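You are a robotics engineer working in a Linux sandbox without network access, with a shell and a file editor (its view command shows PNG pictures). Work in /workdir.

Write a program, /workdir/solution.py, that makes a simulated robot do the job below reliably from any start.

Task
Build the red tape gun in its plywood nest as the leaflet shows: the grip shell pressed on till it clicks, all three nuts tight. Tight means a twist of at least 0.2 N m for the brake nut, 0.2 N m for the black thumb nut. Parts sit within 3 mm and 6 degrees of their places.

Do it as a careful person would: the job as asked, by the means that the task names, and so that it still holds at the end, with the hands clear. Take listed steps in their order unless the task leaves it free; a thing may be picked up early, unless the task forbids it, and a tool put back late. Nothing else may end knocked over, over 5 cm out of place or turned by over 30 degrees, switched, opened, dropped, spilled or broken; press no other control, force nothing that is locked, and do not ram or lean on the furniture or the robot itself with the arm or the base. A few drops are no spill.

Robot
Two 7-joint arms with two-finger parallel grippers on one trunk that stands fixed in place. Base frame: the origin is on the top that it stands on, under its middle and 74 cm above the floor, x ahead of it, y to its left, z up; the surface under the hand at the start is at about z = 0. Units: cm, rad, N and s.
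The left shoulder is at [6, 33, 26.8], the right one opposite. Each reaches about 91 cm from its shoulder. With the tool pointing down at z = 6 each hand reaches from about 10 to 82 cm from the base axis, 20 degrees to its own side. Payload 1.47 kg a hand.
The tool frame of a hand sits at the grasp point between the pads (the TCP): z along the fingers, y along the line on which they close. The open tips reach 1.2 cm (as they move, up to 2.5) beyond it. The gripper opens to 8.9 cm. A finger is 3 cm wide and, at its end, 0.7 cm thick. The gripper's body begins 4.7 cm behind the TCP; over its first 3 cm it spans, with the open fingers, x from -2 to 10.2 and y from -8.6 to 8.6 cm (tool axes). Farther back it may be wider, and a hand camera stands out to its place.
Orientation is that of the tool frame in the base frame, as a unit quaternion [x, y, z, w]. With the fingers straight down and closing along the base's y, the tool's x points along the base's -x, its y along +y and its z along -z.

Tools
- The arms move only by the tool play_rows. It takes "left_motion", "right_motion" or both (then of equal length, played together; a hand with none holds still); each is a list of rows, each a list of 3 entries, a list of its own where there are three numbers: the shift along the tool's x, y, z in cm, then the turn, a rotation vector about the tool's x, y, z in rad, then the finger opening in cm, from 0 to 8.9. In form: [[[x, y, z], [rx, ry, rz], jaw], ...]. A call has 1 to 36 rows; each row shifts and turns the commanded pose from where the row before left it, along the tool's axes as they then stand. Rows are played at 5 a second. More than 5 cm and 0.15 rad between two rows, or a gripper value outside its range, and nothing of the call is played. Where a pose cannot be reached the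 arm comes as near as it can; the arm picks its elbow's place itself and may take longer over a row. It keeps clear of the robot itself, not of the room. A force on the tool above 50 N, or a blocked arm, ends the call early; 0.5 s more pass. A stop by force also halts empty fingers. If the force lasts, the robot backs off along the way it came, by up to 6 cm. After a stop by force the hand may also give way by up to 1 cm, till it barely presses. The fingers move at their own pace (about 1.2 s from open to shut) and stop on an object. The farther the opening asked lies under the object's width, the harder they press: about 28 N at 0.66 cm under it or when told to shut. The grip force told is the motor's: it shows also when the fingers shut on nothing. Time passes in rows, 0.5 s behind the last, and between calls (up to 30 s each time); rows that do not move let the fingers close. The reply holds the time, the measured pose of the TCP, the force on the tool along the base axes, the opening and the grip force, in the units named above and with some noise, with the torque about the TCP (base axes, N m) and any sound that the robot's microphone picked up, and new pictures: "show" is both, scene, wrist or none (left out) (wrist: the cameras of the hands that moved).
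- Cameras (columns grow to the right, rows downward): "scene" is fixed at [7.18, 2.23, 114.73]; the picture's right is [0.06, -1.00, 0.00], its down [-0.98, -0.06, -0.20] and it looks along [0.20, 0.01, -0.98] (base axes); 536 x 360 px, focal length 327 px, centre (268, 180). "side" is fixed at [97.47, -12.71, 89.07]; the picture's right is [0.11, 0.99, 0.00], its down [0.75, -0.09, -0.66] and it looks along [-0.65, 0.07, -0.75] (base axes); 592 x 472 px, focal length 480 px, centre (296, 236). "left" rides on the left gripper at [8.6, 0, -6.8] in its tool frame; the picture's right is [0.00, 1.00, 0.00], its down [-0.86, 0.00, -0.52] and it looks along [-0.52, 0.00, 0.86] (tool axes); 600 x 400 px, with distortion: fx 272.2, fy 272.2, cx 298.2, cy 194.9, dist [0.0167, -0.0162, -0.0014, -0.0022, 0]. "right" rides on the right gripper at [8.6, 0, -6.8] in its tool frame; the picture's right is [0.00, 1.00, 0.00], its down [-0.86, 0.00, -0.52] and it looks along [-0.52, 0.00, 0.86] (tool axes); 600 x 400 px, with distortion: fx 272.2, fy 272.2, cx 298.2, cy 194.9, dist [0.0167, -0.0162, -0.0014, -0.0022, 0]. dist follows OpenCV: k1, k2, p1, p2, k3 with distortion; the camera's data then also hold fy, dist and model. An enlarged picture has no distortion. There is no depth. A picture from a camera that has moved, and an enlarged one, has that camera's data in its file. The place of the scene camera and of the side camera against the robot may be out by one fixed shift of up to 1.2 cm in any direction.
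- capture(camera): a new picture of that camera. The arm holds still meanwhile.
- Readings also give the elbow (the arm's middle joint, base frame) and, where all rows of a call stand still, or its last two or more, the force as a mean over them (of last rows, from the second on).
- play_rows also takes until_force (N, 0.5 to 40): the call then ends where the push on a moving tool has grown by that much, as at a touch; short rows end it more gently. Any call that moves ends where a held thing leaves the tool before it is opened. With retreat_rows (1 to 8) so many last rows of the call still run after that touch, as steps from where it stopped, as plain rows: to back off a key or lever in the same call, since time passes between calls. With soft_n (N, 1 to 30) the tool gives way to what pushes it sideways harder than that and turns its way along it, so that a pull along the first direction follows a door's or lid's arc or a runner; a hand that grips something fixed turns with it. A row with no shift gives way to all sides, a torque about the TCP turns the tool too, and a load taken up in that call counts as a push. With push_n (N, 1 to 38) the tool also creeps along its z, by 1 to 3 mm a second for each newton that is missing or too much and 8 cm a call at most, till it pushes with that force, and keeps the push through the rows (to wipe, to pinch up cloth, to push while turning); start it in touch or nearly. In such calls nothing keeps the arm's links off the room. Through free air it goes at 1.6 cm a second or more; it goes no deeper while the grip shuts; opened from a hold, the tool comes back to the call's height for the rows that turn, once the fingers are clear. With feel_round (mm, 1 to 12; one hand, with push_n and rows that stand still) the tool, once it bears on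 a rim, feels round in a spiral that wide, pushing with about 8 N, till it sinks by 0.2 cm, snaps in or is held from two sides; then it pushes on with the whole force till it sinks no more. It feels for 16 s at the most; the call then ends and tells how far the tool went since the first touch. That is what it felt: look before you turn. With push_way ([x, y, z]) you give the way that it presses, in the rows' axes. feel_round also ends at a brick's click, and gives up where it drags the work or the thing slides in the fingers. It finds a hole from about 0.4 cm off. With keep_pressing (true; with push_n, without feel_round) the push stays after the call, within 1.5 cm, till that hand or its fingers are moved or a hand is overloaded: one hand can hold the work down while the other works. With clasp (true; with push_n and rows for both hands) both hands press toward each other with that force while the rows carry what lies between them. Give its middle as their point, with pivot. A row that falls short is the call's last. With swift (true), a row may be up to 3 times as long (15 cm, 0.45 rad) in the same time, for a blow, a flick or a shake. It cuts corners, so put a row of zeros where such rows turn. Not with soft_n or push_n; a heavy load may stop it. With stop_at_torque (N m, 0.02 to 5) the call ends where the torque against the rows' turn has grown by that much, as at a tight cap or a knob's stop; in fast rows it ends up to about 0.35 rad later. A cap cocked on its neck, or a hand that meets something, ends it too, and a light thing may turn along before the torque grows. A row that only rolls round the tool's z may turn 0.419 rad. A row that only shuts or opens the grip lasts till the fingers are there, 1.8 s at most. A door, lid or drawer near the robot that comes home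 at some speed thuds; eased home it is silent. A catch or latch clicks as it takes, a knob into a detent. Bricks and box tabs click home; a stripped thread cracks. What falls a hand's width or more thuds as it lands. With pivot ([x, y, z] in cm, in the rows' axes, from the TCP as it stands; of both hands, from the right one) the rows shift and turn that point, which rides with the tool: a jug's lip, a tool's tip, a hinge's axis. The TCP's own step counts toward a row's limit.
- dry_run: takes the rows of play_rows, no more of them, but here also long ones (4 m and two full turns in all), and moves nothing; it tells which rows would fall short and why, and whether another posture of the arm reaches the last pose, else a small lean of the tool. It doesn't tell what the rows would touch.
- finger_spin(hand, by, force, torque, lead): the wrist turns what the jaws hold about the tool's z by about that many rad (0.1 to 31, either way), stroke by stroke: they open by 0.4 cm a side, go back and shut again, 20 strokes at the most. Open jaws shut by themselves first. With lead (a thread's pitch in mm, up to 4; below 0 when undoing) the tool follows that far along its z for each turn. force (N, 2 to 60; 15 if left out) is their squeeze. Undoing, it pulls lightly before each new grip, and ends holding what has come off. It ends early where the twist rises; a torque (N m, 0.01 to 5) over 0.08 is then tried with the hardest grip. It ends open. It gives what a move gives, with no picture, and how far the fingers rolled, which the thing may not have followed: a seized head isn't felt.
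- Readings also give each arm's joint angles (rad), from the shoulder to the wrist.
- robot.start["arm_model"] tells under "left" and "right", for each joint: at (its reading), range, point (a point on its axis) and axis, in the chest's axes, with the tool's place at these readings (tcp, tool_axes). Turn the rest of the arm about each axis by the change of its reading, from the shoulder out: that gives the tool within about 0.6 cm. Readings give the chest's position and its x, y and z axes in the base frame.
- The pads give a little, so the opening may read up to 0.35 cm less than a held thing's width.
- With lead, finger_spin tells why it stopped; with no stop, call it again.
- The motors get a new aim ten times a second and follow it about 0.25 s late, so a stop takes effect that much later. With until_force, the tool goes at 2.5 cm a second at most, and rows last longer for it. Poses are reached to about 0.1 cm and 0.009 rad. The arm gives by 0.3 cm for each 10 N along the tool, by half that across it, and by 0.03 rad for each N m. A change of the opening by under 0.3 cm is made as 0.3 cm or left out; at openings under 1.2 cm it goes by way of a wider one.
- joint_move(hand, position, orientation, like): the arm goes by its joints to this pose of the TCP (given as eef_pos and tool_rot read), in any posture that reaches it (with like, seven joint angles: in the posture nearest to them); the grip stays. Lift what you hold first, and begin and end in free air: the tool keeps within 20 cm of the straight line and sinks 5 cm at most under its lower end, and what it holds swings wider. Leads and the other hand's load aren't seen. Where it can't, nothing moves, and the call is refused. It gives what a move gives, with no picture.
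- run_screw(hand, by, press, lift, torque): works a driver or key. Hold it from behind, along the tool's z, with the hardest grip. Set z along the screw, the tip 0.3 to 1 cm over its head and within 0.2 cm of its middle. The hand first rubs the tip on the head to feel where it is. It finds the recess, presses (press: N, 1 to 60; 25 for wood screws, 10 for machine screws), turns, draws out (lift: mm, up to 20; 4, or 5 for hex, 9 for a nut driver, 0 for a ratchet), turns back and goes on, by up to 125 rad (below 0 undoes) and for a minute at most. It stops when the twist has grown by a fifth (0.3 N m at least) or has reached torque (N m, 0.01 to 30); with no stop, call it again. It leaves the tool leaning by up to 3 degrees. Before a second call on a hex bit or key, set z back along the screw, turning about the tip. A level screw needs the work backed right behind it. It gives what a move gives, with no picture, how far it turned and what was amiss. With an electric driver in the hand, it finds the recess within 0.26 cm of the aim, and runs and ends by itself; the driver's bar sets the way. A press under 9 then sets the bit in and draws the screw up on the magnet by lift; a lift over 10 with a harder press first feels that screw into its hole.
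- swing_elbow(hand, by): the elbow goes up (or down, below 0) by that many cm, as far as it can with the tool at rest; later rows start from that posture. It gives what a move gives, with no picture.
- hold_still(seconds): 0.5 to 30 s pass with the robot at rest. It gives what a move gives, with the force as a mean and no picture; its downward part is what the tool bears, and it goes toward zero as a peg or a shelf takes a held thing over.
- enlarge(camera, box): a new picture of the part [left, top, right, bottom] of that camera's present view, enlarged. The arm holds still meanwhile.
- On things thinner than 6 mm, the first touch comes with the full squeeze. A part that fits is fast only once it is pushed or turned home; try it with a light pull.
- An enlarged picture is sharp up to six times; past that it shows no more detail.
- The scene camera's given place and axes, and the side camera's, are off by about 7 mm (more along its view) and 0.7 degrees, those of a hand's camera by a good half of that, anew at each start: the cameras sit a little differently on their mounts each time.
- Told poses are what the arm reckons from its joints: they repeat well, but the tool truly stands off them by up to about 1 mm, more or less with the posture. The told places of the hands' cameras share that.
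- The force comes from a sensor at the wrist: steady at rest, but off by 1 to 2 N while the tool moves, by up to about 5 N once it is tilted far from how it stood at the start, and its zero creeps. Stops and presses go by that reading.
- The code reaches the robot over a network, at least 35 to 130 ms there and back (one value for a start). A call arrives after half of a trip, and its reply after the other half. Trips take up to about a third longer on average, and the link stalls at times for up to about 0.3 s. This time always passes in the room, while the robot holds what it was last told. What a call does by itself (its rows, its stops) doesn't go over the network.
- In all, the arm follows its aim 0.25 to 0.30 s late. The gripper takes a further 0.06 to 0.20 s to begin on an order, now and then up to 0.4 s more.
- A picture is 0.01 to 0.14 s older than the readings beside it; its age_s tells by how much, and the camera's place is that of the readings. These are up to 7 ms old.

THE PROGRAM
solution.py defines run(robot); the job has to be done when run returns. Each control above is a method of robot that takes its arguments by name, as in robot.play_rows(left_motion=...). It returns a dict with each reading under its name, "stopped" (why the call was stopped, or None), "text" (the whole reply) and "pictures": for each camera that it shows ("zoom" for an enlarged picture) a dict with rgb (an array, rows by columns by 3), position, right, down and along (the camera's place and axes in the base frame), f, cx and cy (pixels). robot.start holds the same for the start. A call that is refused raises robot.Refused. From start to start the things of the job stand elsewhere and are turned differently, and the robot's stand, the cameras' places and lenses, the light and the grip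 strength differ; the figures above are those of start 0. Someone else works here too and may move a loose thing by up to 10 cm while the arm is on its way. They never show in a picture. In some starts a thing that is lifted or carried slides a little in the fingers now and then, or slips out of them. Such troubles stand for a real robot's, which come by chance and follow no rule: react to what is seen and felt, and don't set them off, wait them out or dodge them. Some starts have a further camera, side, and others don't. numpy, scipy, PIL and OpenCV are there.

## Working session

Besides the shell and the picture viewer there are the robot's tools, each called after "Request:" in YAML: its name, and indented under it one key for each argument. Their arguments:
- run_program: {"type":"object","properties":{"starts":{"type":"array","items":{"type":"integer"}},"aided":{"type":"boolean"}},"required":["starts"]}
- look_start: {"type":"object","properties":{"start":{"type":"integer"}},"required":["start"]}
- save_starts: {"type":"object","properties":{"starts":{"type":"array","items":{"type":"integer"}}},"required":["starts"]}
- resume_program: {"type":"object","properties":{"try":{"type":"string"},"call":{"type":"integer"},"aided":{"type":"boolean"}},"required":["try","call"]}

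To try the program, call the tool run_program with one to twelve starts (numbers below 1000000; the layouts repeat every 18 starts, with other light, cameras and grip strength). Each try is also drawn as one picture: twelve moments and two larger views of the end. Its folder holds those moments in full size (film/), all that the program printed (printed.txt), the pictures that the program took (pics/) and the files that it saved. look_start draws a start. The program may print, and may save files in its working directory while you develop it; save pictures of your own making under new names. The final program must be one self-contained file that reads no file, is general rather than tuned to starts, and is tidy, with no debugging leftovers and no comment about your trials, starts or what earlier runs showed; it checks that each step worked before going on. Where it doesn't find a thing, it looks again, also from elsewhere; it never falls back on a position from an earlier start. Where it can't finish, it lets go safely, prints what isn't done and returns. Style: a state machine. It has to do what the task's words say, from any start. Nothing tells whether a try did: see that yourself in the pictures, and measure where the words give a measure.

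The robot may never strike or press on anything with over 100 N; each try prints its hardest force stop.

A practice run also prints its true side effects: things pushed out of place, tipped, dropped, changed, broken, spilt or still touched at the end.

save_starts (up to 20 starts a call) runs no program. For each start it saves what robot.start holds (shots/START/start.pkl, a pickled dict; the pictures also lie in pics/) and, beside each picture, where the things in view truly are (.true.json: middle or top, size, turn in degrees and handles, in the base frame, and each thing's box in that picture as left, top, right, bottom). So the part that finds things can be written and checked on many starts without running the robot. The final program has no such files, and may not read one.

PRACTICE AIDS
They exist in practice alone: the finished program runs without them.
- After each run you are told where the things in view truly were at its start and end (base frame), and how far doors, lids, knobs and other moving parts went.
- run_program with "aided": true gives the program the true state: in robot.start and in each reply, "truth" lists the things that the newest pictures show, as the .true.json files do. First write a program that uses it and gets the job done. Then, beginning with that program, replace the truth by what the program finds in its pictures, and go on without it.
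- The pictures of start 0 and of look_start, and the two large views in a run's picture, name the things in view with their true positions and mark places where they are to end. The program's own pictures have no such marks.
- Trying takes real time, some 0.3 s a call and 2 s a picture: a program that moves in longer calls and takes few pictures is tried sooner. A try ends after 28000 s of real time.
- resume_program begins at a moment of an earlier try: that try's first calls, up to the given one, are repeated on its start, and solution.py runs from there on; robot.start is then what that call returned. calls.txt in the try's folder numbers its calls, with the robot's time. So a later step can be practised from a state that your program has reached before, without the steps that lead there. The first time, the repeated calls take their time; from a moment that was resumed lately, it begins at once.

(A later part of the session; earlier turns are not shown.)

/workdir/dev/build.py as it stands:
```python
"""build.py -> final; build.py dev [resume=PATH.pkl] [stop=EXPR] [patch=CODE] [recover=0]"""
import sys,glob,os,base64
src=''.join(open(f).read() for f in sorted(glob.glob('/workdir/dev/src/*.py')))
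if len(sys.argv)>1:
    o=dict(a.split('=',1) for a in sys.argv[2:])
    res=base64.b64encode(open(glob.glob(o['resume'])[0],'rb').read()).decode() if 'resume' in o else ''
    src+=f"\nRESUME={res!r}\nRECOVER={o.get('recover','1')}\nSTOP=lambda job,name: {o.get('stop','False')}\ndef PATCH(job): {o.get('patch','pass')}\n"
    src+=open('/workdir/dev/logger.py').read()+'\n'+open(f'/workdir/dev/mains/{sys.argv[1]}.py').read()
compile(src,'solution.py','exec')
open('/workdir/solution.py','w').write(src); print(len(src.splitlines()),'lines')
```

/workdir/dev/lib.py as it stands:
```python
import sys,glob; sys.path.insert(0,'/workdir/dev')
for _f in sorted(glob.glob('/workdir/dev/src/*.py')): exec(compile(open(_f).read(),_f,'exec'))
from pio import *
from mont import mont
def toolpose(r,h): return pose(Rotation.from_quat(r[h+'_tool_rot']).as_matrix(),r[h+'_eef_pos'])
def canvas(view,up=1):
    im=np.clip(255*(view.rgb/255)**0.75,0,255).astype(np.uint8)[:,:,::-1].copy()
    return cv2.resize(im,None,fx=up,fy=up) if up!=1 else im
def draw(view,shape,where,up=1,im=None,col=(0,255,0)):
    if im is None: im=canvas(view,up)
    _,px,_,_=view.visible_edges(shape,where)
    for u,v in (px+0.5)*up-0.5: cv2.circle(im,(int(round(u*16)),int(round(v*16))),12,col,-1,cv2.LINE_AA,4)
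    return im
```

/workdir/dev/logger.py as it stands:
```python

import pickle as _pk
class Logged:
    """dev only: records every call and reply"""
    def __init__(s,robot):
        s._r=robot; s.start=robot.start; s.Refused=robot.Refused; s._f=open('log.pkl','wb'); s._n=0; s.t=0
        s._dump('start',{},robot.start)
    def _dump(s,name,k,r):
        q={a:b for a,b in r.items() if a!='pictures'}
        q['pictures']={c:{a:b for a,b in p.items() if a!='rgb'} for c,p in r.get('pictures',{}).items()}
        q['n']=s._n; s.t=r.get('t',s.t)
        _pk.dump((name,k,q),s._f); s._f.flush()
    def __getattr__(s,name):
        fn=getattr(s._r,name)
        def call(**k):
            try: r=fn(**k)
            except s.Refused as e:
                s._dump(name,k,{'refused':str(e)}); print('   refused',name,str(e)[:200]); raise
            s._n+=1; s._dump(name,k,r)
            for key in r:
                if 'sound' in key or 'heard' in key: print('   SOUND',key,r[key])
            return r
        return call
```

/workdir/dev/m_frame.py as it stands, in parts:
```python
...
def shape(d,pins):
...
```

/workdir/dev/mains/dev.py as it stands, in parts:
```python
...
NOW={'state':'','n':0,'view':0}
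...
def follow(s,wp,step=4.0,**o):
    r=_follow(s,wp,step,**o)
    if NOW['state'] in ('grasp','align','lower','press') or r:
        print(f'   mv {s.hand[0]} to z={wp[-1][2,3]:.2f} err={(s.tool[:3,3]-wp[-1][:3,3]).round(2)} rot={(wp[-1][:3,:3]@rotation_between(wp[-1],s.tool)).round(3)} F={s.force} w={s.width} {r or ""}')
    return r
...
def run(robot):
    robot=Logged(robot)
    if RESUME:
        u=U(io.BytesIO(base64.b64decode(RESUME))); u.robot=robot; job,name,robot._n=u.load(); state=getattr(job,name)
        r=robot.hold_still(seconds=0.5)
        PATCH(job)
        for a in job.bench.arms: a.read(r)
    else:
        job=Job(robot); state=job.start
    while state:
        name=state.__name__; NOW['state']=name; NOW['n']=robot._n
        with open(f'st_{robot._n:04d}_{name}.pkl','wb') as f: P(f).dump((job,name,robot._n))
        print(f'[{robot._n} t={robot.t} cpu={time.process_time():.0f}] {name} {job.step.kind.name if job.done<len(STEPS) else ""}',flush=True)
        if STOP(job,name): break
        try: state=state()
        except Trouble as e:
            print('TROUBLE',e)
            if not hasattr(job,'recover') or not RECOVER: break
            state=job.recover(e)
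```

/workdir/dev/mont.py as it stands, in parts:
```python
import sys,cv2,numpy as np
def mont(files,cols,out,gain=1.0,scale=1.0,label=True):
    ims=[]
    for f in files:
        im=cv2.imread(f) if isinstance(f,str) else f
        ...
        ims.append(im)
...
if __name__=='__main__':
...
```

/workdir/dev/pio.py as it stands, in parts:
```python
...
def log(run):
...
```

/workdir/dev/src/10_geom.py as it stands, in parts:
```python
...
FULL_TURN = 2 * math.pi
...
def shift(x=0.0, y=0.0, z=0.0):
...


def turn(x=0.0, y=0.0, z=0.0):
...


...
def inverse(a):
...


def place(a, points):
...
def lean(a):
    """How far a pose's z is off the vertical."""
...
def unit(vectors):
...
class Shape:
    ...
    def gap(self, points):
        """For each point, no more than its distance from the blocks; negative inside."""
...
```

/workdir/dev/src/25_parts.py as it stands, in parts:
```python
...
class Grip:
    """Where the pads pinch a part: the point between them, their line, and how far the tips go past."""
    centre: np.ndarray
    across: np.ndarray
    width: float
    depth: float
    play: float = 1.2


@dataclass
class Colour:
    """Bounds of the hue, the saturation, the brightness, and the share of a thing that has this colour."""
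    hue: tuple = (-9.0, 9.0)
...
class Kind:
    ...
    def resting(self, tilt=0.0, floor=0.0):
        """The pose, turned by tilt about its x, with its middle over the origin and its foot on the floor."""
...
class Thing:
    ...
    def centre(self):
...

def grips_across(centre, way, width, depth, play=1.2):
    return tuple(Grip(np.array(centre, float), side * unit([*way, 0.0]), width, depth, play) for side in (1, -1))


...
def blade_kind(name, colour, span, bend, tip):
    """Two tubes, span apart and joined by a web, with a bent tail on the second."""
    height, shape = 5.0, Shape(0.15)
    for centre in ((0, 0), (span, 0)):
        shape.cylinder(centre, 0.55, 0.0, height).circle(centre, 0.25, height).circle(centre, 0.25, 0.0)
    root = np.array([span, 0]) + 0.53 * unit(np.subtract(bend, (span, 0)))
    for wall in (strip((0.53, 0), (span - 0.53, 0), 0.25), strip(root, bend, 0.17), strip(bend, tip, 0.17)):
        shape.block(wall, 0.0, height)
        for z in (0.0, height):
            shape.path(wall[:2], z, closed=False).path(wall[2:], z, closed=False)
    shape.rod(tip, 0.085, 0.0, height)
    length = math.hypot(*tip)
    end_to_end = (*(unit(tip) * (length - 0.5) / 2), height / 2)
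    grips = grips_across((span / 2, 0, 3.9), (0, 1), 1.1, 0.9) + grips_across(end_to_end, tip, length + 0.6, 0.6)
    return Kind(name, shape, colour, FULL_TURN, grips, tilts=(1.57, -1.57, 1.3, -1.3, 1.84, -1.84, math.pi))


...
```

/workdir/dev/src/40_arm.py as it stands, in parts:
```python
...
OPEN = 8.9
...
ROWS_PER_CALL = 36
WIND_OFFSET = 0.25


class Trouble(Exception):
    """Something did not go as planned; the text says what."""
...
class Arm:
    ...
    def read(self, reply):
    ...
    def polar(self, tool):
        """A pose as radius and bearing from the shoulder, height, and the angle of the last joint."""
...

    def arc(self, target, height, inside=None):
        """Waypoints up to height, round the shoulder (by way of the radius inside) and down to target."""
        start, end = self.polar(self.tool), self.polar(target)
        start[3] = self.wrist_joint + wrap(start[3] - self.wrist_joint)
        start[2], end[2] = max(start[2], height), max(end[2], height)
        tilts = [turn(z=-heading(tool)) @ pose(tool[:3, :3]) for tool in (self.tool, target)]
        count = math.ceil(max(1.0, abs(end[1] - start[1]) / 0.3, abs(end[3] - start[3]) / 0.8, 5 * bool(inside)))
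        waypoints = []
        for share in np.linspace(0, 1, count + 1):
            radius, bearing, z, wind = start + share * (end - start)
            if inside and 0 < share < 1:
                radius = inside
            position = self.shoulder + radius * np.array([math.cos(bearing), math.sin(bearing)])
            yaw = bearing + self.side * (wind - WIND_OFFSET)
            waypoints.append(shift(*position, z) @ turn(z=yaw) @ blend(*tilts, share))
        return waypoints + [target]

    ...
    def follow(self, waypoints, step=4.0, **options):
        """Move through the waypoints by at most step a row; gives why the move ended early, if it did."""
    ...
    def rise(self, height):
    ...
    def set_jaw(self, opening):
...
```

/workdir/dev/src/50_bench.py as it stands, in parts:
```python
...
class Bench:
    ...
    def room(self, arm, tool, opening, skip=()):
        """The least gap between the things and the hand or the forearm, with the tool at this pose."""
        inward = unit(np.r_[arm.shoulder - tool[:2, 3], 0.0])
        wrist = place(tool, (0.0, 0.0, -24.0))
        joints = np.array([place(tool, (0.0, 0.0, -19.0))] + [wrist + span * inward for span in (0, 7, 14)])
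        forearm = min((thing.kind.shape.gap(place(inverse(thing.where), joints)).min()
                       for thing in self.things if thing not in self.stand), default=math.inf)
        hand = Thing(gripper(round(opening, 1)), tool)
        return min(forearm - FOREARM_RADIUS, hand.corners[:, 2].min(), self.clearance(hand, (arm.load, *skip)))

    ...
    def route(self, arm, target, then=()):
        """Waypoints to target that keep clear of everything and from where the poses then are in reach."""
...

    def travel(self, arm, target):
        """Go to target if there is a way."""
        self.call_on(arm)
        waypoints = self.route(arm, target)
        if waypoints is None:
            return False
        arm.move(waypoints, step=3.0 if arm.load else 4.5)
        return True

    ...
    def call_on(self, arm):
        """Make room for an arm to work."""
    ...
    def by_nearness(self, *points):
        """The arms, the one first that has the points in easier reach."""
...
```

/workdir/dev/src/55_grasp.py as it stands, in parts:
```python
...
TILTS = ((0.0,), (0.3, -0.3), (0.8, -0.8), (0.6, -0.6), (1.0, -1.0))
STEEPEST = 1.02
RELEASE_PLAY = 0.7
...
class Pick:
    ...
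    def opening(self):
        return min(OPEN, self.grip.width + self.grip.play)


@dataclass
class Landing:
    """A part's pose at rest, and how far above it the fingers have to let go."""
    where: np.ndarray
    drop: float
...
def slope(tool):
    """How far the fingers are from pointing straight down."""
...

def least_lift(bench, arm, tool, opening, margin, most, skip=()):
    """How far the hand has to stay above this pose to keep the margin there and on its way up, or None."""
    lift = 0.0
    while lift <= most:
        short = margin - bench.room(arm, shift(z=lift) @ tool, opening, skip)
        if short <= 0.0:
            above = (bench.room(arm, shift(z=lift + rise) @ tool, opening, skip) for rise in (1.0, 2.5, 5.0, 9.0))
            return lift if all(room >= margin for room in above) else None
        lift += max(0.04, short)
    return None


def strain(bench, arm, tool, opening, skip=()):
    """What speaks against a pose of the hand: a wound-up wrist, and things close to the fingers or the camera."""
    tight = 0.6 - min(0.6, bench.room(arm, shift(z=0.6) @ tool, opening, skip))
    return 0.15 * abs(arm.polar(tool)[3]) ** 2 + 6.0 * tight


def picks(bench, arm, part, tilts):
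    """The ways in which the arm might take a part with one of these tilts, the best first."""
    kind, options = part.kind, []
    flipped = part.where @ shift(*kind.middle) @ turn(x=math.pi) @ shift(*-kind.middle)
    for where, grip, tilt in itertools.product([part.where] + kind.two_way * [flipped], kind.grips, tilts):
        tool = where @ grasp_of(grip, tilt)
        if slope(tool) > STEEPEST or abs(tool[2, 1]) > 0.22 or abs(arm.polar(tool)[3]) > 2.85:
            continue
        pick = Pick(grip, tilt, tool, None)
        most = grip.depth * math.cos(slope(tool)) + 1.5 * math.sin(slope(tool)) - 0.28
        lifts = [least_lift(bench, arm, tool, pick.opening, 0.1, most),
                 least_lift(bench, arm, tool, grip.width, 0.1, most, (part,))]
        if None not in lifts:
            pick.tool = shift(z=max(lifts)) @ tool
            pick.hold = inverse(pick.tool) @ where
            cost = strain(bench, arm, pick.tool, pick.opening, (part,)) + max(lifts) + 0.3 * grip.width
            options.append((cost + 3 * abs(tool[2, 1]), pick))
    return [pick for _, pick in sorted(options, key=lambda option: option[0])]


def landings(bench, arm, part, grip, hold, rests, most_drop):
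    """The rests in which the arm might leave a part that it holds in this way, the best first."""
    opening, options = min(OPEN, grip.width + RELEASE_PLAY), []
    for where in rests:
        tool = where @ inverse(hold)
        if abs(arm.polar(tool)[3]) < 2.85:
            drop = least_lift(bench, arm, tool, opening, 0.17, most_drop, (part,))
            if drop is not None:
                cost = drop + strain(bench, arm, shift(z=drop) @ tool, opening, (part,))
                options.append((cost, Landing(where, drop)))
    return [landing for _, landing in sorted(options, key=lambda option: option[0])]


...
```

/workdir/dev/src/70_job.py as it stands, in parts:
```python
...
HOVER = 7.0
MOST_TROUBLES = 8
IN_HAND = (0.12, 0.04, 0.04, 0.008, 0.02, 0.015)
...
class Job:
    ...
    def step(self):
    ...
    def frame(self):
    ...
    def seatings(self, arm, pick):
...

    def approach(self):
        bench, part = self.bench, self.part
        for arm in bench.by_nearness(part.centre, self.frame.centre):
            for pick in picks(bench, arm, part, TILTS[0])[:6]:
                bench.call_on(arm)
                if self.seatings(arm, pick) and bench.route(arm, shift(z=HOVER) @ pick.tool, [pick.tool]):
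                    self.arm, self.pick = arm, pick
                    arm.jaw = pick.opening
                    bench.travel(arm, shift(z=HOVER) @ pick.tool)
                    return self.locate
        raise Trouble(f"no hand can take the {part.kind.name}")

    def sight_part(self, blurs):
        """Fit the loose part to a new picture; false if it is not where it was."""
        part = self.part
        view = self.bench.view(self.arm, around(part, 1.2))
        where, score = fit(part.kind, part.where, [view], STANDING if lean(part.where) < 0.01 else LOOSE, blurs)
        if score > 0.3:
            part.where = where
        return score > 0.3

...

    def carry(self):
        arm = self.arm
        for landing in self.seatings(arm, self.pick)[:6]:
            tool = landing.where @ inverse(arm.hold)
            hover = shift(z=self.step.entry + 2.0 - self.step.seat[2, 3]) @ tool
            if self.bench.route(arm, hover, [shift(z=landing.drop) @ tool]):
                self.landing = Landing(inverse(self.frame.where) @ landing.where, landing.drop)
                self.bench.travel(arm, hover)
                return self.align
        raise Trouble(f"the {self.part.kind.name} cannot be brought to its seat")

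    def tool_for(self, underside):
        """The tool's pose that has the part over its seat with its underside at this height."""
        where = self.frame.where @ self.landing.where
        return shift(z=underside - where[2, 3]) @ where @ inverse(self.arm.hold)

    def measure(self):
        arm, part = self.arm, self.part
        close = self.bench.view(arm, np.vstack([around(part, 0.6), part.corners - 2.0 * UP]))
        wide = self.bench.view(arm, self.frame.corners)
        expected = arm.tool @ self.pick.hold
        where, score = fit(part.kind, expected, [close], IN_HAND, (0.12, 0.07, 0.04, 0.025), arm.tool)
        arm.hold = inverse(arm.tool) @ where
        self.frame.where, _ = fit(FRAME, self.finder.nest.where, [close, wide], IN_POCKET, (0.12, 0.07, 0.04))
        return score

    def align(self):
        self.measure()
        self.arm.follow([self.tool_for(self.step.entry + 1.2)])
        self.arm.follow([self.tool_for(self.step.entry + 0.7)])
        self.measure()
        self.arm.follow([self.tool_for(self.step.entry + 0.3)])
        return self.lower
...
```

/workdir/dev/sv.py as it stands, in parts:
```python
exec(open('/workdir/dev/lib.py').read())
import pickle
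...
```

```bash
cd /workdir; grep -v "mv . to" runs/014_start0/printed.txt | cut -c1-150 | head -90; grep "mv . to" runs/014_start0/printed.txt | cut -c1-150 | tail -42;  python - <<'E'
exec(open('/workdir/dev/lib.py').read())
L=log('/workdir/runs/014_start0')
for n,k,r in L:
    if 360<r.get('n',0)<=400: print(r['n'],n,list(k)[0][:5],r['text'][:260].replace('\n',' | ') if n=='dry_run' and r['n']%6==1 else '')
E
```

```text
[214 t=427.3 cpu=1] approach tape guide
[219 t=439.9 cpu=1] locate tape guide
   fit tape guide v0 s=0.58 d=[-0.01 -0.06 -0.04] r=[-0.001  0.002  0.006]
   fit tape guide v1 s=0.09 d=[-0.11 -0.44  0.  ] r=[ 0.    -0.    -0.135]
[222 t=441.1 cpu=1] seek tape guide
   search tape guide [ 19.9 -14.1   2.5] 0.0 1
[231 t=454.7 cpu=2] approach tape guide
[234 t=461.4 cpu=2] locate tape guide
   fit tape guide v5 s=0.56 d=[ 0.02 -0.08 -0.03] r=[-0.002  0.002  0.004]
   fit tape guide v6 s=0.59 d=[-0.   -0.02 -0.04] r=[-0.001  0.002 -0.002]
[237 t=462.8 cpu=2] grasp tape guide
[241 t=469.6 cpu=2] carry tape guide
[244 t=474.6 cpu=3] align tape guide
   fit tape guide v7 s=0.63 d=[-0.    0.    0.01] r=[-0.002 -0.001 -0.006]
   fit frame v7 s=0.71 d=[ 0.01 -0.01 -0.02] r=[-0.001 -0.    -0.004]
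   fit tape guide v9 s=0.61 d=[-0.02  0.    0.02] r=[-0.001 -0.002 -0.006]
   fit frame v9 s=0.68 d=[ 0.01 -0.   -0.04] r=[-0.    -0.001 -0.004]
[251 t=478.3 cpu=3] lower tape guide
[253 t=482.9 cpu=3] let_go tape guide
[255 t=485.9 cpu=3] inspect tape guide
   fit tape guide v11 s=0.74 d=[ 0.05 -0.03 -0.11] r=[ 0.003  0.004 -0.008]
[256 t=485.9 cpu=3] choose_part rubber roller
[256 t=485.9 cpu=3] approach rubber roller
[259 t=490.1 cpu=3] locate rubber roller
   fit rubber roller v12 s=0.71 d=[ 0.02 -0.   -0.01] r=[-0. -0.  0.]
   fit rubber roller v13 s=0.74 d=[-0.01 -0.03 -0.01] r=[ 0.001 -0.001  0.   ]
[262 t=491.7 cpu=4] grasp rubber roller
[266 t=498.8 cpu=4] carry rubber roller
[269 t=501.4 cpu=4] align rubber roller
   fit rubber roller v14 s=0.67 d=[-0.    0.01  0.02] r=[ 0.003  0.009 -0.   ]
   fit frame v14 s=0.64 d=[ 0.11 -0.07 -0.02] r=[ 0.002  0.001 -0.009]
   fit rubber roller v16 s=0.67 d=[-0.    0.01  0.02] r=[ 0.003  0.009 -0.   ]
   fit frame v16 s=0.63 d=[ 0.13 -0.07 -0.03] r=[ 0.002 -0.    -0.008]
[276 t=505.0 cpu=5] lower rubber roller
[278 t=509.4 cpu=5] let_go rubber roller
[280 t=512.4 cpu=5] inspect rubber roller
   fit rubber roller v18 s=0.78 d=[-0.08  0.04  0.01] r=[-0.001 -0.    -0.   ]
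[281 t=512.4 cpu=5] choose_part spacer sleeve
[281 t=512.4 cpu=5] approach spacer sleeve
[286 t=522.9 cpu=5] locate spacer sleeve
   fit spacer sleeve v19 s=0.71 d=[ 0.01  0.03 -0.01] r=[ 0.003 -0.     0.001]
   fit spacer sleeve v20 s=0.72 d=[-0.02  0.02 -0.01] r=[0.    0.    0.001]
[289 t=524.3 cpu=6] grasp spacer sleeve
[293 t=531.0 cpu=6] carry spacer sleeve
[296 t=536.2 cpu=6] align spacer sleeve
   fit spacer sleeve v21 s=0.32 d=[-0.13 -0.   -0.02] r=[-0.001 -0.014 -0.   ]
   fit frame v21 s=0.66 d=[ 0.11 -0.03 -0.02] r=[ 0.    -0.    -0.003]
   fit spacer sleeve v23 s=0.35 d=[-0.04  0.   -0.  ] r=[ 0.003  0.02  -0.   ]
   fit frame v23 s=0.68 d=[ 0.1  -0.   -0.01] r=[ 0.    -0.    -0.001]
[303 t=539.8 cpu=7] lower spacer sleeve
[305 t=546.0 cpu=7] let_go spacer sleeve
[307 t=549.2 cpu=7] inspect spacer sleeve
   fit spacer sleeve v25 s=0.70 d=[-0.05  0.01  0.04] r=[ 0.001 -0.001  0.   ]
[308 t=549.2 cpu=7] choose_part spacer sleeve
[308 t=549.2 cpu=7] approach spacer sleeve
[313 t=562.6 cpu=7] locate spacer sleeve
   fit spacer sleeve v26 s=0.80 d=[-0.02 -0.02  0.  ] r=[ 0. -0. -0.]
   fit spacer sleeve v27 s=0.72 d=[ 0.01 -0.01 -0.02] r=[-0.  0.  0.]
[316 t=564.2 cpu=8] grasp spacer sleeve
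[320 t=571.2 cpu=8] carry spacer sleeve
[323 t=574.9 cpu=8] align spacer sleeve
   fit spacer sleeve v28 s=0.61 d=[-0.04 -0.    0.02] r=[ 0.008 -0.002  0.   ]
   fit frame v28 s=0.65 d=[ 0.18 -0.   -0.03] r=[ 0.001 -0.002 -0.005]
   fit spacer sleeve v30 s=0.61 d=[-0.04 -0.    0.02] r=[ 0.008 -0.002  0.   ]
   fit frame v30 s=0.66 d=[ 0.14 -0.03 -0.03] r=[ 0.001 -0.002 -0.005]
[330 t=578.4 cpu=8] lower spacer sleeve
[332 t=584.6 cpu=8] let_go spacer sleeve
[334 t=587.9 cpu=8] inspect spacer sleeve
   fit spacer sleeve v32 s=0.75 d=[ 0.02 -0.07  0.  ] r=[-0.001  0.    -0.   ]
[335 t=587.9 cpu=8] choose_part side plate
[335 t=587.9 cpu=8] approach side plate
[338 t=591.2 cpu=8] locate side plate
   fit side plate v33 s=0.68 d=[ 0.02  0.04 -0.02] r=[ 0.     0.001 -0.002]
   fit side plate v34 s=0.67 d=[-0.01 -0.   -0.03] r=[0.    0.    0.001]
[341 t=592.5 cpu=8] grasp side plate
[345 t=598.5 cpu=8] carry side plate
[348 t=602.3 cpu=8] align side plate
   fit side plate v35 s=0.53 d=[-0.02  0.09  0.05] r=[ 0.002 -0.009 -0.011]
   fit frame v35 s=0.64 d=[ 0.19 -0.03 -0.02] r=[ 0.    -0.001 -0.004]
   fit side plate v37 s=0.50 d=[0.01 0.08 0.04] r=[-0.002 -0.008 -0.015]
   fit frame v37 s=0.67 d=[ 0.17 -0.02 -0.01] r=[ 0.    -0.001 -0.004]
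[355 t=606.0 cpu=9] lower side plate
[357 t=609.6 cpu=9] let_go side plate
[359 t=612.6 cpu=9] inspect side plate
   fit side plate v39 s=0.55 d=[ 0.04 -0.02 -0.08] r=[-0.005 -0.    -0.006]
[360 t=612.6 cpu=9] choose_part black thumb nut
[360 t=612.6 cpu=9] approach black thumb nut
TROUBLE no hand can take the black thumb nut
[400 t=626.9 cpu=12] seek black thumb nut
   search black thumb nut [ 15.6 -45.7   0.7] 0.0 0
   mv r to z=7.95 err=[0.03 0.06 0.02] rot=[0.    0.002 0.002] F=[0.  0.7 0. ] w=2.27 
   mv r to z=5.42 err=[-0.    0.    0.05] rot=[0.    0.002 0.002] F=[0.1 0.6 0. ] w=2.27 
   mv r to z=12.47 err=[-0.06  0.02  0.02] rot=[0. 0. 0.] F=[ 0.   0.7 -0.5] w=1.04 
   mv r to z=11.96 err=[0.06 0.06 0.06] rot=[-0.004 -0.003 -0.001] F=[ 0.   0.8 -0.6] w=1.04 
   mv r to z=11.46 err=[-0.01 -0.02 -0.02] rot=[-0.004 -0.003 -0.001] F=[ 0.   0.6 -0.8] w=1.04 
   mv r to z=11.07 err=[-0.03 -0.   -0.01] rot=[ 0.005 -0.    -0.001] F=[ 0.1  0.6 -0.6] w=1.04 
   mv r to z=10.17 err=[-0.01  0.02 -0.02] rot=[ 0.005 -0.    -0.001] F=[ 0.2  0.6 -0.5] w=1.04 
   mv r to z=6.77 err=[ 0.04 -0.02 -0.05] rot=[-0.001 -0.001 -0.002] F=[-0.6  0.5 -0.7] w=1.04 
   mv r to z=7.89 err=[0.03 0.03 0.01] rot=[ 0.003  0.004 -0.002] F=[0.1 0.5 0.3] w=3.76 
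   mv r to z=5.46 err=[ 0.03 -0.02 -0.02] rot=[-0.007  0.002 -0.002] F=[ 0.3  0.6 -0.1] w=3.76 
   mv r to z=12.45 err=[ 0.02  0.   -0.02] rot=[ 0.001 -0.002  0.002] F=[ 0.3  0.7 -0.4] w=2.75 
   mv r to z=13.71 err=[0.01 0.06 0.04] rot=[-0.001 -0.008 -0.004] F=[ 0.2  0.6 -0.5] w=2.75 
   mv r to z=13.21 err=[-0.03 -0.05 -0.06] rot=[-0.001  0.001 -0.004] F=[ 0.1  0.6 -0.4] w=2.75 
   mv r to z=12.81 err=[ 0.03  0.04 -0.04] rot=[-0.001  0.002  0.005] F=[ 0.   0.7 -0.5] w=2.75 
   mv r to z=11.91 err=[0.01 0.03 0.04] rot=[-0.002  0.004  0.005] F=[ 0.3  0.7 -0.6] w=2.75 
   mv r to z=8.91 err=[-0.09  0.   -0.1 ] rot=[-0.    -0.005 -0.002] F=[ 0.2  0.6 -0.6] w=2.75 
   mv l to z=8.20 err=[-0.02  0.07  0.  ] rot=[ 0.002 -0.    -0.001] F=[0.1 0.1 0.3] w=2.48 
   mv l to z=5.68 err=[-0.11 -0.01 -0.  ] rot=[ 0.002 -0.    -0.001] F=[0.2 0.4 0.5] w=2.48 
   mv l to z=12.69 err=[0.   0.01 0.03] rot=[0. 0. 0.] F=[0.5 0.3 0. ] w=1.2 
   mv l to z=14.79 err=[0.04 0.07 0.04] rot=[-0.003 -0.002 -0.   ] F=[0.4 0.3 0.4] w=1.2 
   mv l to z=14.29 err=[0.05 0.03 0.05] rot=[-0.003 -0.002 -0.003] F=[0.1 0.3 0.4] w=1.2 
   mv l to z=13.90 err=[ 0.06 -0.05  0.05] rot=[0.005 0.003 0.005] F=[0.3 0.3 0.4] w=1.2 
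   mv l to z=13.00 err=[ 0.04 -0.02 -0.01] rot=[0.005 0.003 0.005] F=[0.2 0.5 0.4] w=1.2 
   mv l to z=6.90 err=[ 0.06 -0.01  0.06] rot=[ 0.004  0.001 -0.001] F=[0.2 0.6 0.1] w=1.2 
   mv r to z=8.20 err=[0.04 0.03 0.03] rot=[-0.003  0.003  0.003] F=[0.2 0.9 0. ] w=2.48 
   mv r to z=5.69 err=[ 0.05 -0.    0.05] rot=[ 0.002 -0.001  0.001] F=[0.3 0.8 0. ] w=2.48 
   mv r to z=12.75 err=[0.05 0.01 0.01] rot=[ 0.     0.    -0.003] F=[ 0.1  0.9 -0.2] w=1.28 
   mv r to z=14.88 err=[-0.03 -0.04 -0.04] rot=[ 0.    -0.004 -0.001] F=[ 0.3  1.  -0.2] w=1.28 
   mv r to z=14.38 err=[-0.05 -0.05 -0.03] rot=[ 0.    -0.004 -0.001] F=[-0.1  0.9 -0.1] w=1.28 
   mv r to z=13.98 err=[ 0.01 -0.    0.01] rot=[-0.    -0.005 -0.001] F=[ 0.1  0.9 -0.1] w=1.28 
   mv r to z=13.08 err=[-0.01  0.01  0.03] rot=[-0.001  0.003 -0.001] F=[ 0.1  0.9 -0.1] w=1.28 
   mv r to z=6.98 err=[ 0.02 -0.07  0.02] rot=[-0.001  0.003 -0.001] F=[ 0.1  0.7 -0.1] w=1.28 
   mv r to z=3.88 err=[-0.03  0.03  0.02] rot=[-0.003  0.    -0.   ] F=[0.4 1.  0.2] w=6.59 
   mv r to z=2.99 err=[ 0.06  0.01 -0.08] rot=[ 0.007  0.001 -0.   ] F=[0.2 0.9 0. ] w=6.59 
   mv r to z=9.93 err=[ 0.01 -0.03 -0.03] rot=[0. 0. 0.] F=[ 0.2  0.9 -1.3] w=5.47 
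   mv r to z=10.94 err=[ 0.05 -0.03 -0.01] rot=[ 0.002 -0.001 -0.001] F=[-0.1  0.8 -1.1] w=5.47 
   mv r to z=10.44 err=[-0.04 -0.02  0.03] rot=[ 0.002 -0.001 -0.001] F=[ 0.1  0.8 -1. ] w=5.47 
   mv r to z=10.02 err=[-0.02  0.   -0.03] rot=[ 0.003 -0.004  0.004] F=[ 0.   0.7 -1. ] w=5.47 
   mv r to z=9.12 err=[ 0.    0.03 -0.02] rot=[-0.004  0.005  0.002] F=[ 0.3  0.8 -0.9] w=5.47 
   mv r to z=8.22 err=[ 0.03 -0.02  0.06] rot=[-0.005  0.004  0.004] F=[ 0.4  0.7 -0.9] w=5.47 
361 dry_run right right hand would fall short: row 8 (row 8: joint 2, 4 at its end (1 is at the shoulder); short by 4.4 cm and 0.0 rad; another posture of the arm reaches the last pose)
362 dry_run right 
363 dry_run right 
364 dry_run right 
365 dry_run right 
366 dry_run right 
367 dry_run right right hand would fall short: row 8 (row 8: joint 2, 4 at its end (1 is at the shoulder); short by 4.4 cm and 0.0 rad; another posture of the arm reaches the last pose)
368 dry_run right 
369 dry_run right 
370 dry_run right 
371 dry_run right 
372 dry_run right 
373 dry_run right right hand would fall short: row 8 (row 8: joint 2, 4 at its end (1 is at the shoulder); short by 4.4 cm and 0.0 rad; another posture of the arm reaches the last pose)
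374 dry_run right 
375 dry_run right 
376 dry_run right 
377 dry_run right 
378 dry_run right 
379 dry_run right right hand would fall short: row 8 (row 8: joint 2, 4 at its end (1 is at the shoulder); short by 4.4 cm and 0.0 rad; another posture of the arm reaches the last pose)
380 dry_run right 
381 dry_run right 
382 dry_run right 
383 dry_run right 
384 dry_run right 
385 dry_run right every row is in reach
386 play_rows right 
387 dry_run left_ 
388 dry_run left_ 
389 dry_run left_ 
390 dry_run left_ 
391 dry_run left_ left hand would fall short: row 9, 10, 11, 12 (row 9: the arm is stretched; short by 15.0 cm and 0.087 rad; no clear posture reaches the last pose from here)
392 dry_run left_ 
393 dry_run left_ 
394 dry_run left_ 
395 dry_run left_ 
396 dry_run left_ 
397 dry_run left_ left hand would fall short: row 9, 10, 11, 12 (row 9: the arm is stretched; short by 14.2 cm and 0.157 rad; no clear posture reaches the last pose from here)
398 dry_run left_ 
399 play_rows right 
400 play_rows right 
```

```bash
cd /workdir && python - <<'E'
p='dev/src/25_parts.py'; s=open(p).read()
s=s.replace('''    """Where the pads pinch a part: the point between them, their line, and how far the tips go past."""
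    centre: np.ndarray
    across: np.ndarray
    width: float
    depth: float
    play: float = 1.2
''','''    """Where the pads pinch a part: the point between them, their line, and how far the tips go past.

    play is how much wider the fingers come; a grip that is not exact only serves to stand the part up.
    """
    centre: np.ndarray
    across: np.ndarray
    width: float
    depth: float
    play: float = 1.2
    exact: bool = True
''')
s=s.replace('''def grips_across(centre, way, width, depth, play=1.2):
    return tuple(Grip(np.array(centre, float), side * unit([*way, 0.0]), width, depth, play) for side in (1, -1))''','''def grips_across(centre, way, width, depth, **more):
    return tuple(Grip(np.array(centre, float), side * unit([*way, 0.0]), width, depth, **more) for side in (1, -1))''')
s=s.replace('''    grips = grips_across((span / 2, 0, 3.9), (0, 1), 1.1, 0.9) + grips_across(end_to_end, tip, length + 0.6, 0.6)
''','''    grips = grips_across((span / 2, 0, 3.9), (0, 1), 1.1, 0.9)
    grips += grips_across(end_to_end, tip, length + 0.6, 0.6, exact=False)
''')
open(p,'w').write(s)
p='dev/src/40_arm.py'; s=open(p).read()
s=s.replace('''    def arc(self''','''    def discomfort(self, tool):
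        """How far (cm) a pose has the wrist nearer to the shoulder, or farther from it, than suits the arm."""
        span = np.linalg.norm(place(tool, (0.0, 0.0, -WRIST_SPAN)) - (*self.shoulder, SHOULDER_HEIGHT))
        return max(0.0, 24.0 - span, span - 64.0)

    def arc(self''')
s=s.replace("WIND_OFFSET = 0.25\n","WIND_OFFSET = 0.25\nSHOULDER_HEIGHT, WRIST_SPAN = 26.8, 24.5\n")
open(p,'w').write(s)
p='dev/src/50_bench.py'; s=open(p).read()
s=s.replace("place(tool, (0.0, 0.0, -24.0))","place(tool, (0.0, 0.0, -WRIST_SPAN))")
s+='''
    def free_spots(self, arm, area, radius, near):
        """Spots on the table with room for a thing of this radius, the handiest for the arm first."""
        xs, ys = (np.arange(low, high, 3.0) for low, high in zip(*area))
        spots = np.array([(x, y, 0.5) for x in xs for y in ys])
        gaps = np.min([thing.kind.shape.gap(place(inverse(thing.where), spots)) for thing in self.things], axis=0)
        costs = np.abs(np.linalg.norm(spots[:, :2] - arm.shoulder, axis=1) - 40.0)
        costs += 0.3 * np.linalg.norm(spots - near, axis=1) - 2.0 * np.minimum(gaps, radius + 7.0)
        return [spots[index] * [1, 1, 0] for index in np.argsort(costs) if gaps[index] > radius + 2.0]
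'''
open(p,'w').write(s)
p='dev/src/55_grasp.py'; s=open(p).read()
s=s.replace('''    return 0.15 * abs(arm.polar(tool)[3]) ** 2 + 6.0 * tight''','''    return 0.15 * abs(arm.polar(tool)[3]) ** 2 + 0.5 * arm.discomfort(tool) + 6.0 * tight''')
s=s.replace('''"""What speaks against a pose of the hand: a wound-up wrist, and things close to the fingers or the camera."""''','''"""What speaks against a pose of the hand: a wound-up wrist, a hard reach, and things close by."""''')
s=s.replace('''        if slope(tool) > STEEPEST or abs(tool[2, 1]) > 0.22 or abs(arm.polar(tool)[3]) > 2.85:
            continue
        pick = Pick(grip, tilt, tool, None)
        most = grip.depth * math.cos(slope(tool)) + 1.5 * math.sin(slope(tool)) - 0.28
''','''        if slope(tool) > STEEPEST or abs(tool[2, 1]) > 0.22 or not is_likely_in_reach(arm, tool):
            continue
        pick = Pick(grip, tilt, tool, None)
        most = grip.depth * math.cos(slope(tool)) + 1.5 * math.sin(slope(tool)) - 0.17
        most += 2 * kind.middle[2] - grip.centre[2] if lean(where) < 0.1 else -0.1
''')
s=s.replace('''        if abs(arm.polar(tool)[3]) < 2.85:
''','''        if is_likely_in_reach(arm, tool):
''')
s=s.replace('''def least_lift(''','''def is_likely_in_reach(arm, tool):
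    return abs(arm.polar(tool)[3]) < 2.85 and arm.discomfort(tool) < 7.0


def least_lift(''')
s=s.replace('''        return min(OPEN, self.grip.width + self.grip.play)
''','''        return min(OPEN, self.grip.width + self.grip.play)

    @property
    def is_final(self):
        """Whether the part can go from this grasp straight to its seat."""
        return self.tilt == 0.0 and self.grip.exact
''')
open(p,'w').write(s)
p='dev/src/70_job.py'; s=open(p).read()
a=s.index('    def approach(self'); b=s.index('    def sight_part(self')
s=s[:a]+'''    def approach(self):
        """Go above the part, if possible for a grasp from which it can go straight to its seat."""
        bench, part = self.bench, self.part
        for direct, tilts in ((True, TILTS[0]), *((False, tilts) for tilts in TILTS)):
            for arm in bench.by_nearness(part.centre, self.frame.centre):
                options = (pick for pick in picks(bench, arm, part, tilts)
                           if not direct or (pick.is_final and self.seatings(arm, pick)))
                for pick in itertools.islice(options, 4):
                    bench.call_on(arm)
                    arm.jaw = pick.opening
                    if bench.travel(arm, shift(z=HOVER) @ pick.tool, [pick.tool]):
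                        self.arm, self.pick = arm, pick
                        return self.locate
        raise Trouble(f"no hand can take the {part.kind.name}")

'''+s[b:]
a=s.index('    def carry(self'); b=s.index('    def tool_for(self')
s=s[:a]+'''    def carry(self):
        arm = self.arm
        for landing in self.seatings(arm, self.pick)[:6] if self.pick.is_final else ():
            tool = landing.where @ inverse(arm.hold)
            hover = shift(z=self.step.entry + 2.0 - self.step.seat[2, 3]) @ tool
            if self.bench.travel(arm, hover, [shift(z=landing.drop) @ tool]):
                self.landing = Landing(inverse(self.frame.where) @ landing.where, landing.drop)
                return self.align
        return self.set_down

    def set_down(self):
        """Stand the part upright on a free spot, to take it anew."""
        arm, part = self.arm, self.part
        (_, right), (_, left) = self.finder.area
        area = (14.0, right + 6.0), (58.0, left - 6.0)
        for spot in self.bench.free_spots(arm, area, part.kind.radius, self.frame.centre)[:12]:
            rests = [shift(*spot) @ turn(z=yaw) @ part.kind.resting() for yaw in np.arange(16) * FULL_TURN / 16]
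            for landing in landings(self.bench, arm, part, self.pick.grip, arm.hold, rests, 0.7)[:2]:
                tool = shift(z=landing.drop) @ landing.where @ inverse(arm.hold)
                if self.bench.travel(arm, shift(z=2.0) @ tool, [tool]):
                    arm.follow([shift(z=-0.05) @ tool], step=0.3, until_force=4.0)
                    self.release()
                    part.where = landing.where
                    return self.approach
        raise Trouble(f"there is no free spot for the {part.kind.name}")

    def release(self):
        self.arm.load = None
        self.arm.set_jaw(self.pick.grip.width + RELEASE_PLAY)
        self.arm.rise(HOVER)

'''+s[b:]
s=s.replace('''        arm = self.arm
        arm.load = None
        arm.set_jaw(self.pick.grip.width + RELEASE_PLAY)
        arm.rise(HOVER)
        self.part.where =''','''        self.release()
        self.part.where =''')
s=s.replace("MOST_TROUBLES = 8","MOST_TROUBLES = 3")
open(p,'w').write(s)
p='dev/src/50_bench.py'; s=open(p).read()
s=s.replace('''    def travel(self, arm, target):
        """Go to target if there is a way."""
        self.call_on(arm)
        waypoints = self.route(arm, target)''','''    def travel(self, arm, target, then=()):
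        """Go to target if there is a way, and from there to the poses then."""
        self.call_on(arm)
        waypoints = self.route(arm, target, then)''')
open(p,'w').write(s)
p='dev/mains/dev.py'; s=open(p).read()
s=s.replace('''        r=robot.hold_still(seconds=0.5)
''','''        r=robot.hold_still(seconds=0.5); robot._n=1
''').replace("if NOW['state'] in ('grasp','align','lower','press') or r:","if NOW['state'] in ('lower','press','set_down') or r:")
open(p,'w').write(s)
E
head -3 runs/014_start0/calls.txt; tail -1 runs/014_start0/calls.txt; grep -n "612.6" runs/014_start0/calls.txt; python dev/build.py dev resume=runs/014_start0/st_0360_approach.pkl
```

```text
1 1.2 s play_rows
2 2.4 s play_rows
3 2.5 s dry_run
824 899.2 s dry_run
359:359 612.6 s play_rows
1707 lines
```

```bash
cd /workdir && sed -n 212,220p runs/014_start0/calls.txt; sed -n 356,362p runs/014_start0/calls.txt; python - <<'E'
exec(open('/workdir/dev/lib.py').read())
L=log('/workdir/runs/014_start0')
print([(r.get('n'),n,r.get('t')) for n,k,r in L[:8]]); print([(r.get('n'),n,r.get('t')) for n,k,r in L if 355<r.get('n',0)<363])
E
```

```text
212 426.1 s play_rows
213 426.2 s enlarge
214 427.3 s hold_still
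215 427.4 s dry_run
216 434.3 s play_rows
217 434.4 s dry_run
218 434.5 s dry_run
219 439.9 s play_rows
220 440.0 s enlarge
356 608.0 s play_rows
357 609.6 s play_rows
358 610.8 s play_rows
359 612.6 s play_rows
360 612.7 s enlarge
361 613.1 s dry_run
362 613.2 s dry_run
[(0, 'start', 426.2), (214, 'hold_still', 427.3), (215, 'dry_run', None), (216, 'play_rows', 434.3), (217, 'dry_run', None), (218, 'dry_run', None), (219, 'play_rows', 439.9), (220, 'enlarge', None)]
[(356, 'play_rows', 608.0), (357, 'play_rows', 609.6), (358, 'play_rows', 610.8), (359, 'play_rows', 612.6), (360, 'enlarge', None), (361, 'dry_run', None), (362, 'dry_run', None)]
```

```bash
cd /workdir && sed -i 's/; robot._n=1$//' dev/mains/dev.py && python dev/build.py dev resume=runs/014_start0/st_0360_approach.pkl
```

```text
1707 lines
```

Request:
resume_program:
  try: "014_start0"
  call: 360
  aided: true

```text
start 0: the program ran to its end; ended at 1413 s after 254 calls; force stops 0; side effects: none; picture: runs/015_start0/film.png
truly, at the start (base frame, cm): brake pad middle [27.5, 23.0, 2.0], turned -90.0 degrees; tape hub middle [18.5, -22.3, 2.0], turned 118.0 degrees; blue tape roll middle [25.2, -52.4, 2.4], turned -86.0 degrees; brake spring middle [12.7, -10.4, 0.6], turned 148.0 degrees; brass washer middle [27.5, 11.2, 2.0], turned -90.0 degrees; tape guide middle [22.2, -7.6, 2.5], turned 26.0 degrees; tape wiper middle [63.6, 25.7, 2.5], turned 176.0 degrees; rubber roller middle [47.8, -19.3, 2.5], turned -171.0 degrees; spacer sleeve middle [39.5, 29.0, 2.6], turned 145.0 degrees; spacer sleeve middle [22.2, -1.5, 2.6], turned -153.0 degrees; side plate middle [42.0, -35.4, 1.4], turned -105.0 degrees; brake nut middle [51.0, -50.6, 0.8], turned -79.0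 degrees; black thumb nut middle [37.2, -55.4, 0.8], turned -158.0 degrees; black thumb nut middle [15.7, -45.7, 0.8], turned -65.0 degrees; grip shell middle [27.6, -35.7, 0.9], turned -155.0 degrees; peg board middle [35.8, 17.0, 1.2], turned -90.0 degrees
truly, at the end (base frame, cm): brake pad middle [31.5, -17.8, 1.4], turned -120.0 degrees; tape hub middle [31.6, -17.8, 3.6], turned 71.0 degrees; blue tape roll middle [31.6, -17.8, 4.2], turned 5.0 degrees; brake spring middle [31.5, -17.8, 6.2], turned 103.0 degrees; brass washer middle [31.5, -17.8, 7.0], turned -117.0 degrees; tape guide middle [41.3, -14.3, 3.7], turned -89.0 degrees; tape wiper middle [43.2, -21.7, 3.9], turned -90.0 degrees; rubber roller middle [40.8, -16.4, 3.7], turned -172.0 degrees; spacer sleeve middle [37.8, -11.5, 3.8], turned 113.0 degrees; spacer sleeve middle [39.8, -21.3, 3.8], turned 162.0 degrees; side plate middle [40.5, -16.3, 6.5], turned -89.0 degrees; brake nut middle [31.6, -17.8, 7.9], turned 92.0 degrees; black thumb nut middle [39.8, -21.3, 7.4], turned 65.0 degrees; black thumb nut middle [37.9, -11.5, 7.5], turned 7.0 degrees; grip shell middle [32.6, -5.3, 3.6], turned -89.0 degrees; short divider middle [28.0, -70.5, 3.9], turned -90.0 degrees
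=[ 0.02  0.   -0.07] r=[-0.001  0.     0.   ]
[585 t=1206.4 cpu=19] choose_part brake nut
[585 t=1206.4 cpu=19] approach brake nut
[587 t=1210.6 cpu=19] locate brake nut
   fit brake nut v53 s=0.48 d=[-0.07  0.01 -0.03] r=[-0.    -0.001 -0.013]
   fit brake nut v54 s=0.48 d=[ 0.04  0.   -0.  ] r=[-0.    -0.     0.017]
[590 t=1212.1 cpu=20] grasp brake nut
[594 t=1218.6 cpu=20] carry brake nut
[596 t=1223.7 cpu=20] align brake nut
   fit brake nut v55 s=0.39 d=[0.01 0.01 0.  ] r=[-0.003 -0.004  0.006]
   fit frame v55 s=0.54 d=[-0.03 -0.01 -0.  ] r=[ 0.     0.    -0.003]
   fit brake nut v57 s=0.37 d=[-0.08 -0.01  0.06] r=[-0.001  0.026  0.006]
   fit frame v57 s=0.52 d=[-0.07  0.01  0.  ] r=[ 0.  0. -0.]
[603 t=1227.3 cpu=20] lower brake nut
   mv r to z=11.19 err=[-0.01 -0.03  0.07] rot=[ 0.002 -0.004  0.004] F=[ 0.4  0.4 -0.4] w=2.56 
[604 t=1229.5 cpu=20] tighten brake nut
['t: 1295.5', 'right_eef_pos: [31.52, -17.6, 10.79]', 'right_tool_rot: [-0.044, 0.999, -0.006, -0.009]', 'right_force: [0.3, 0.2, -0.6]', 'right_mean force: [0.38, 0.12, -0.56]', 'right_torque: [-0.03, 0.06, -0.04]', 'right_gripper_width: 3.87', 'right_grip_force: 0.0', 'right_joint angles: [-0.424, -0.654, 1.016, 2.744, 0.695, 0.935, 3.065]', 'right_elbow: [-6.4, -22.49, 51.7]', 'fingers rolled: 19.548', 'strokes: 7'] None
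['t: 1358.4', 'right_eef_pos: [31.48, -17.67, 10.52]', 'right_tool_rot: [-0.038, 0.999, -0.002, -0.009]', 'right_force: [0.1, 0.4, -0.6]', 'right_mean force: [0.15, 0.38, -0.53]', 'right_torque: [-0.06, 0.04, -0.04]', 'right_gripper_width: 3.87', 'right_grip_force: 0.0', 'right_joint angles: [-0.438, -0.658, 1.028, 2.751, 0.717, 0.932, 3.058]', 'right_elbow: [-6.39, -22.2, 51.6]', 'fingers rolled: 15.708', 'strokes: 6'] None
['t: 1403.1', 'right_eef_pos: [31.51, -17.64, 10.33]', 'right_tool_rot: [0.992, -0.122, -0.011, 0.013]', 'right_force: [0.2, 0.2, -0.6]', 'right_mean force: [0.44, -0.08, -0.61]', 'right_torque: [-0.03, 0.04, -0.05]', 'right_gripper_width: 3.87', 'right_grip_force: 0.0', 'right_joint angles: [0.103, -0.393, 0.471, 2.777, 0.243, 0.766, 0.606]', 'right_elbow: [-1.09, -31.3, 55.7]', 'fingers rolled: 6.336', 'strokes: 5', 'stopped: the twist at the wrist rose to the torque asked for'] the twist at the wrist rose to the torque asked for
[607 t=1403.1 cpu=21] let_go brake nut
[609 t=1406.1 cpu=21] inspect brake nut
   fit brake nut v59 s=0.57 d=[-0.04 -0.04 -0.23] r=[0.001 0.    0.008]
[610 t=1406.1 cpu=21] choose_part 
[610 t=1406.1 cpu=21] finish
```

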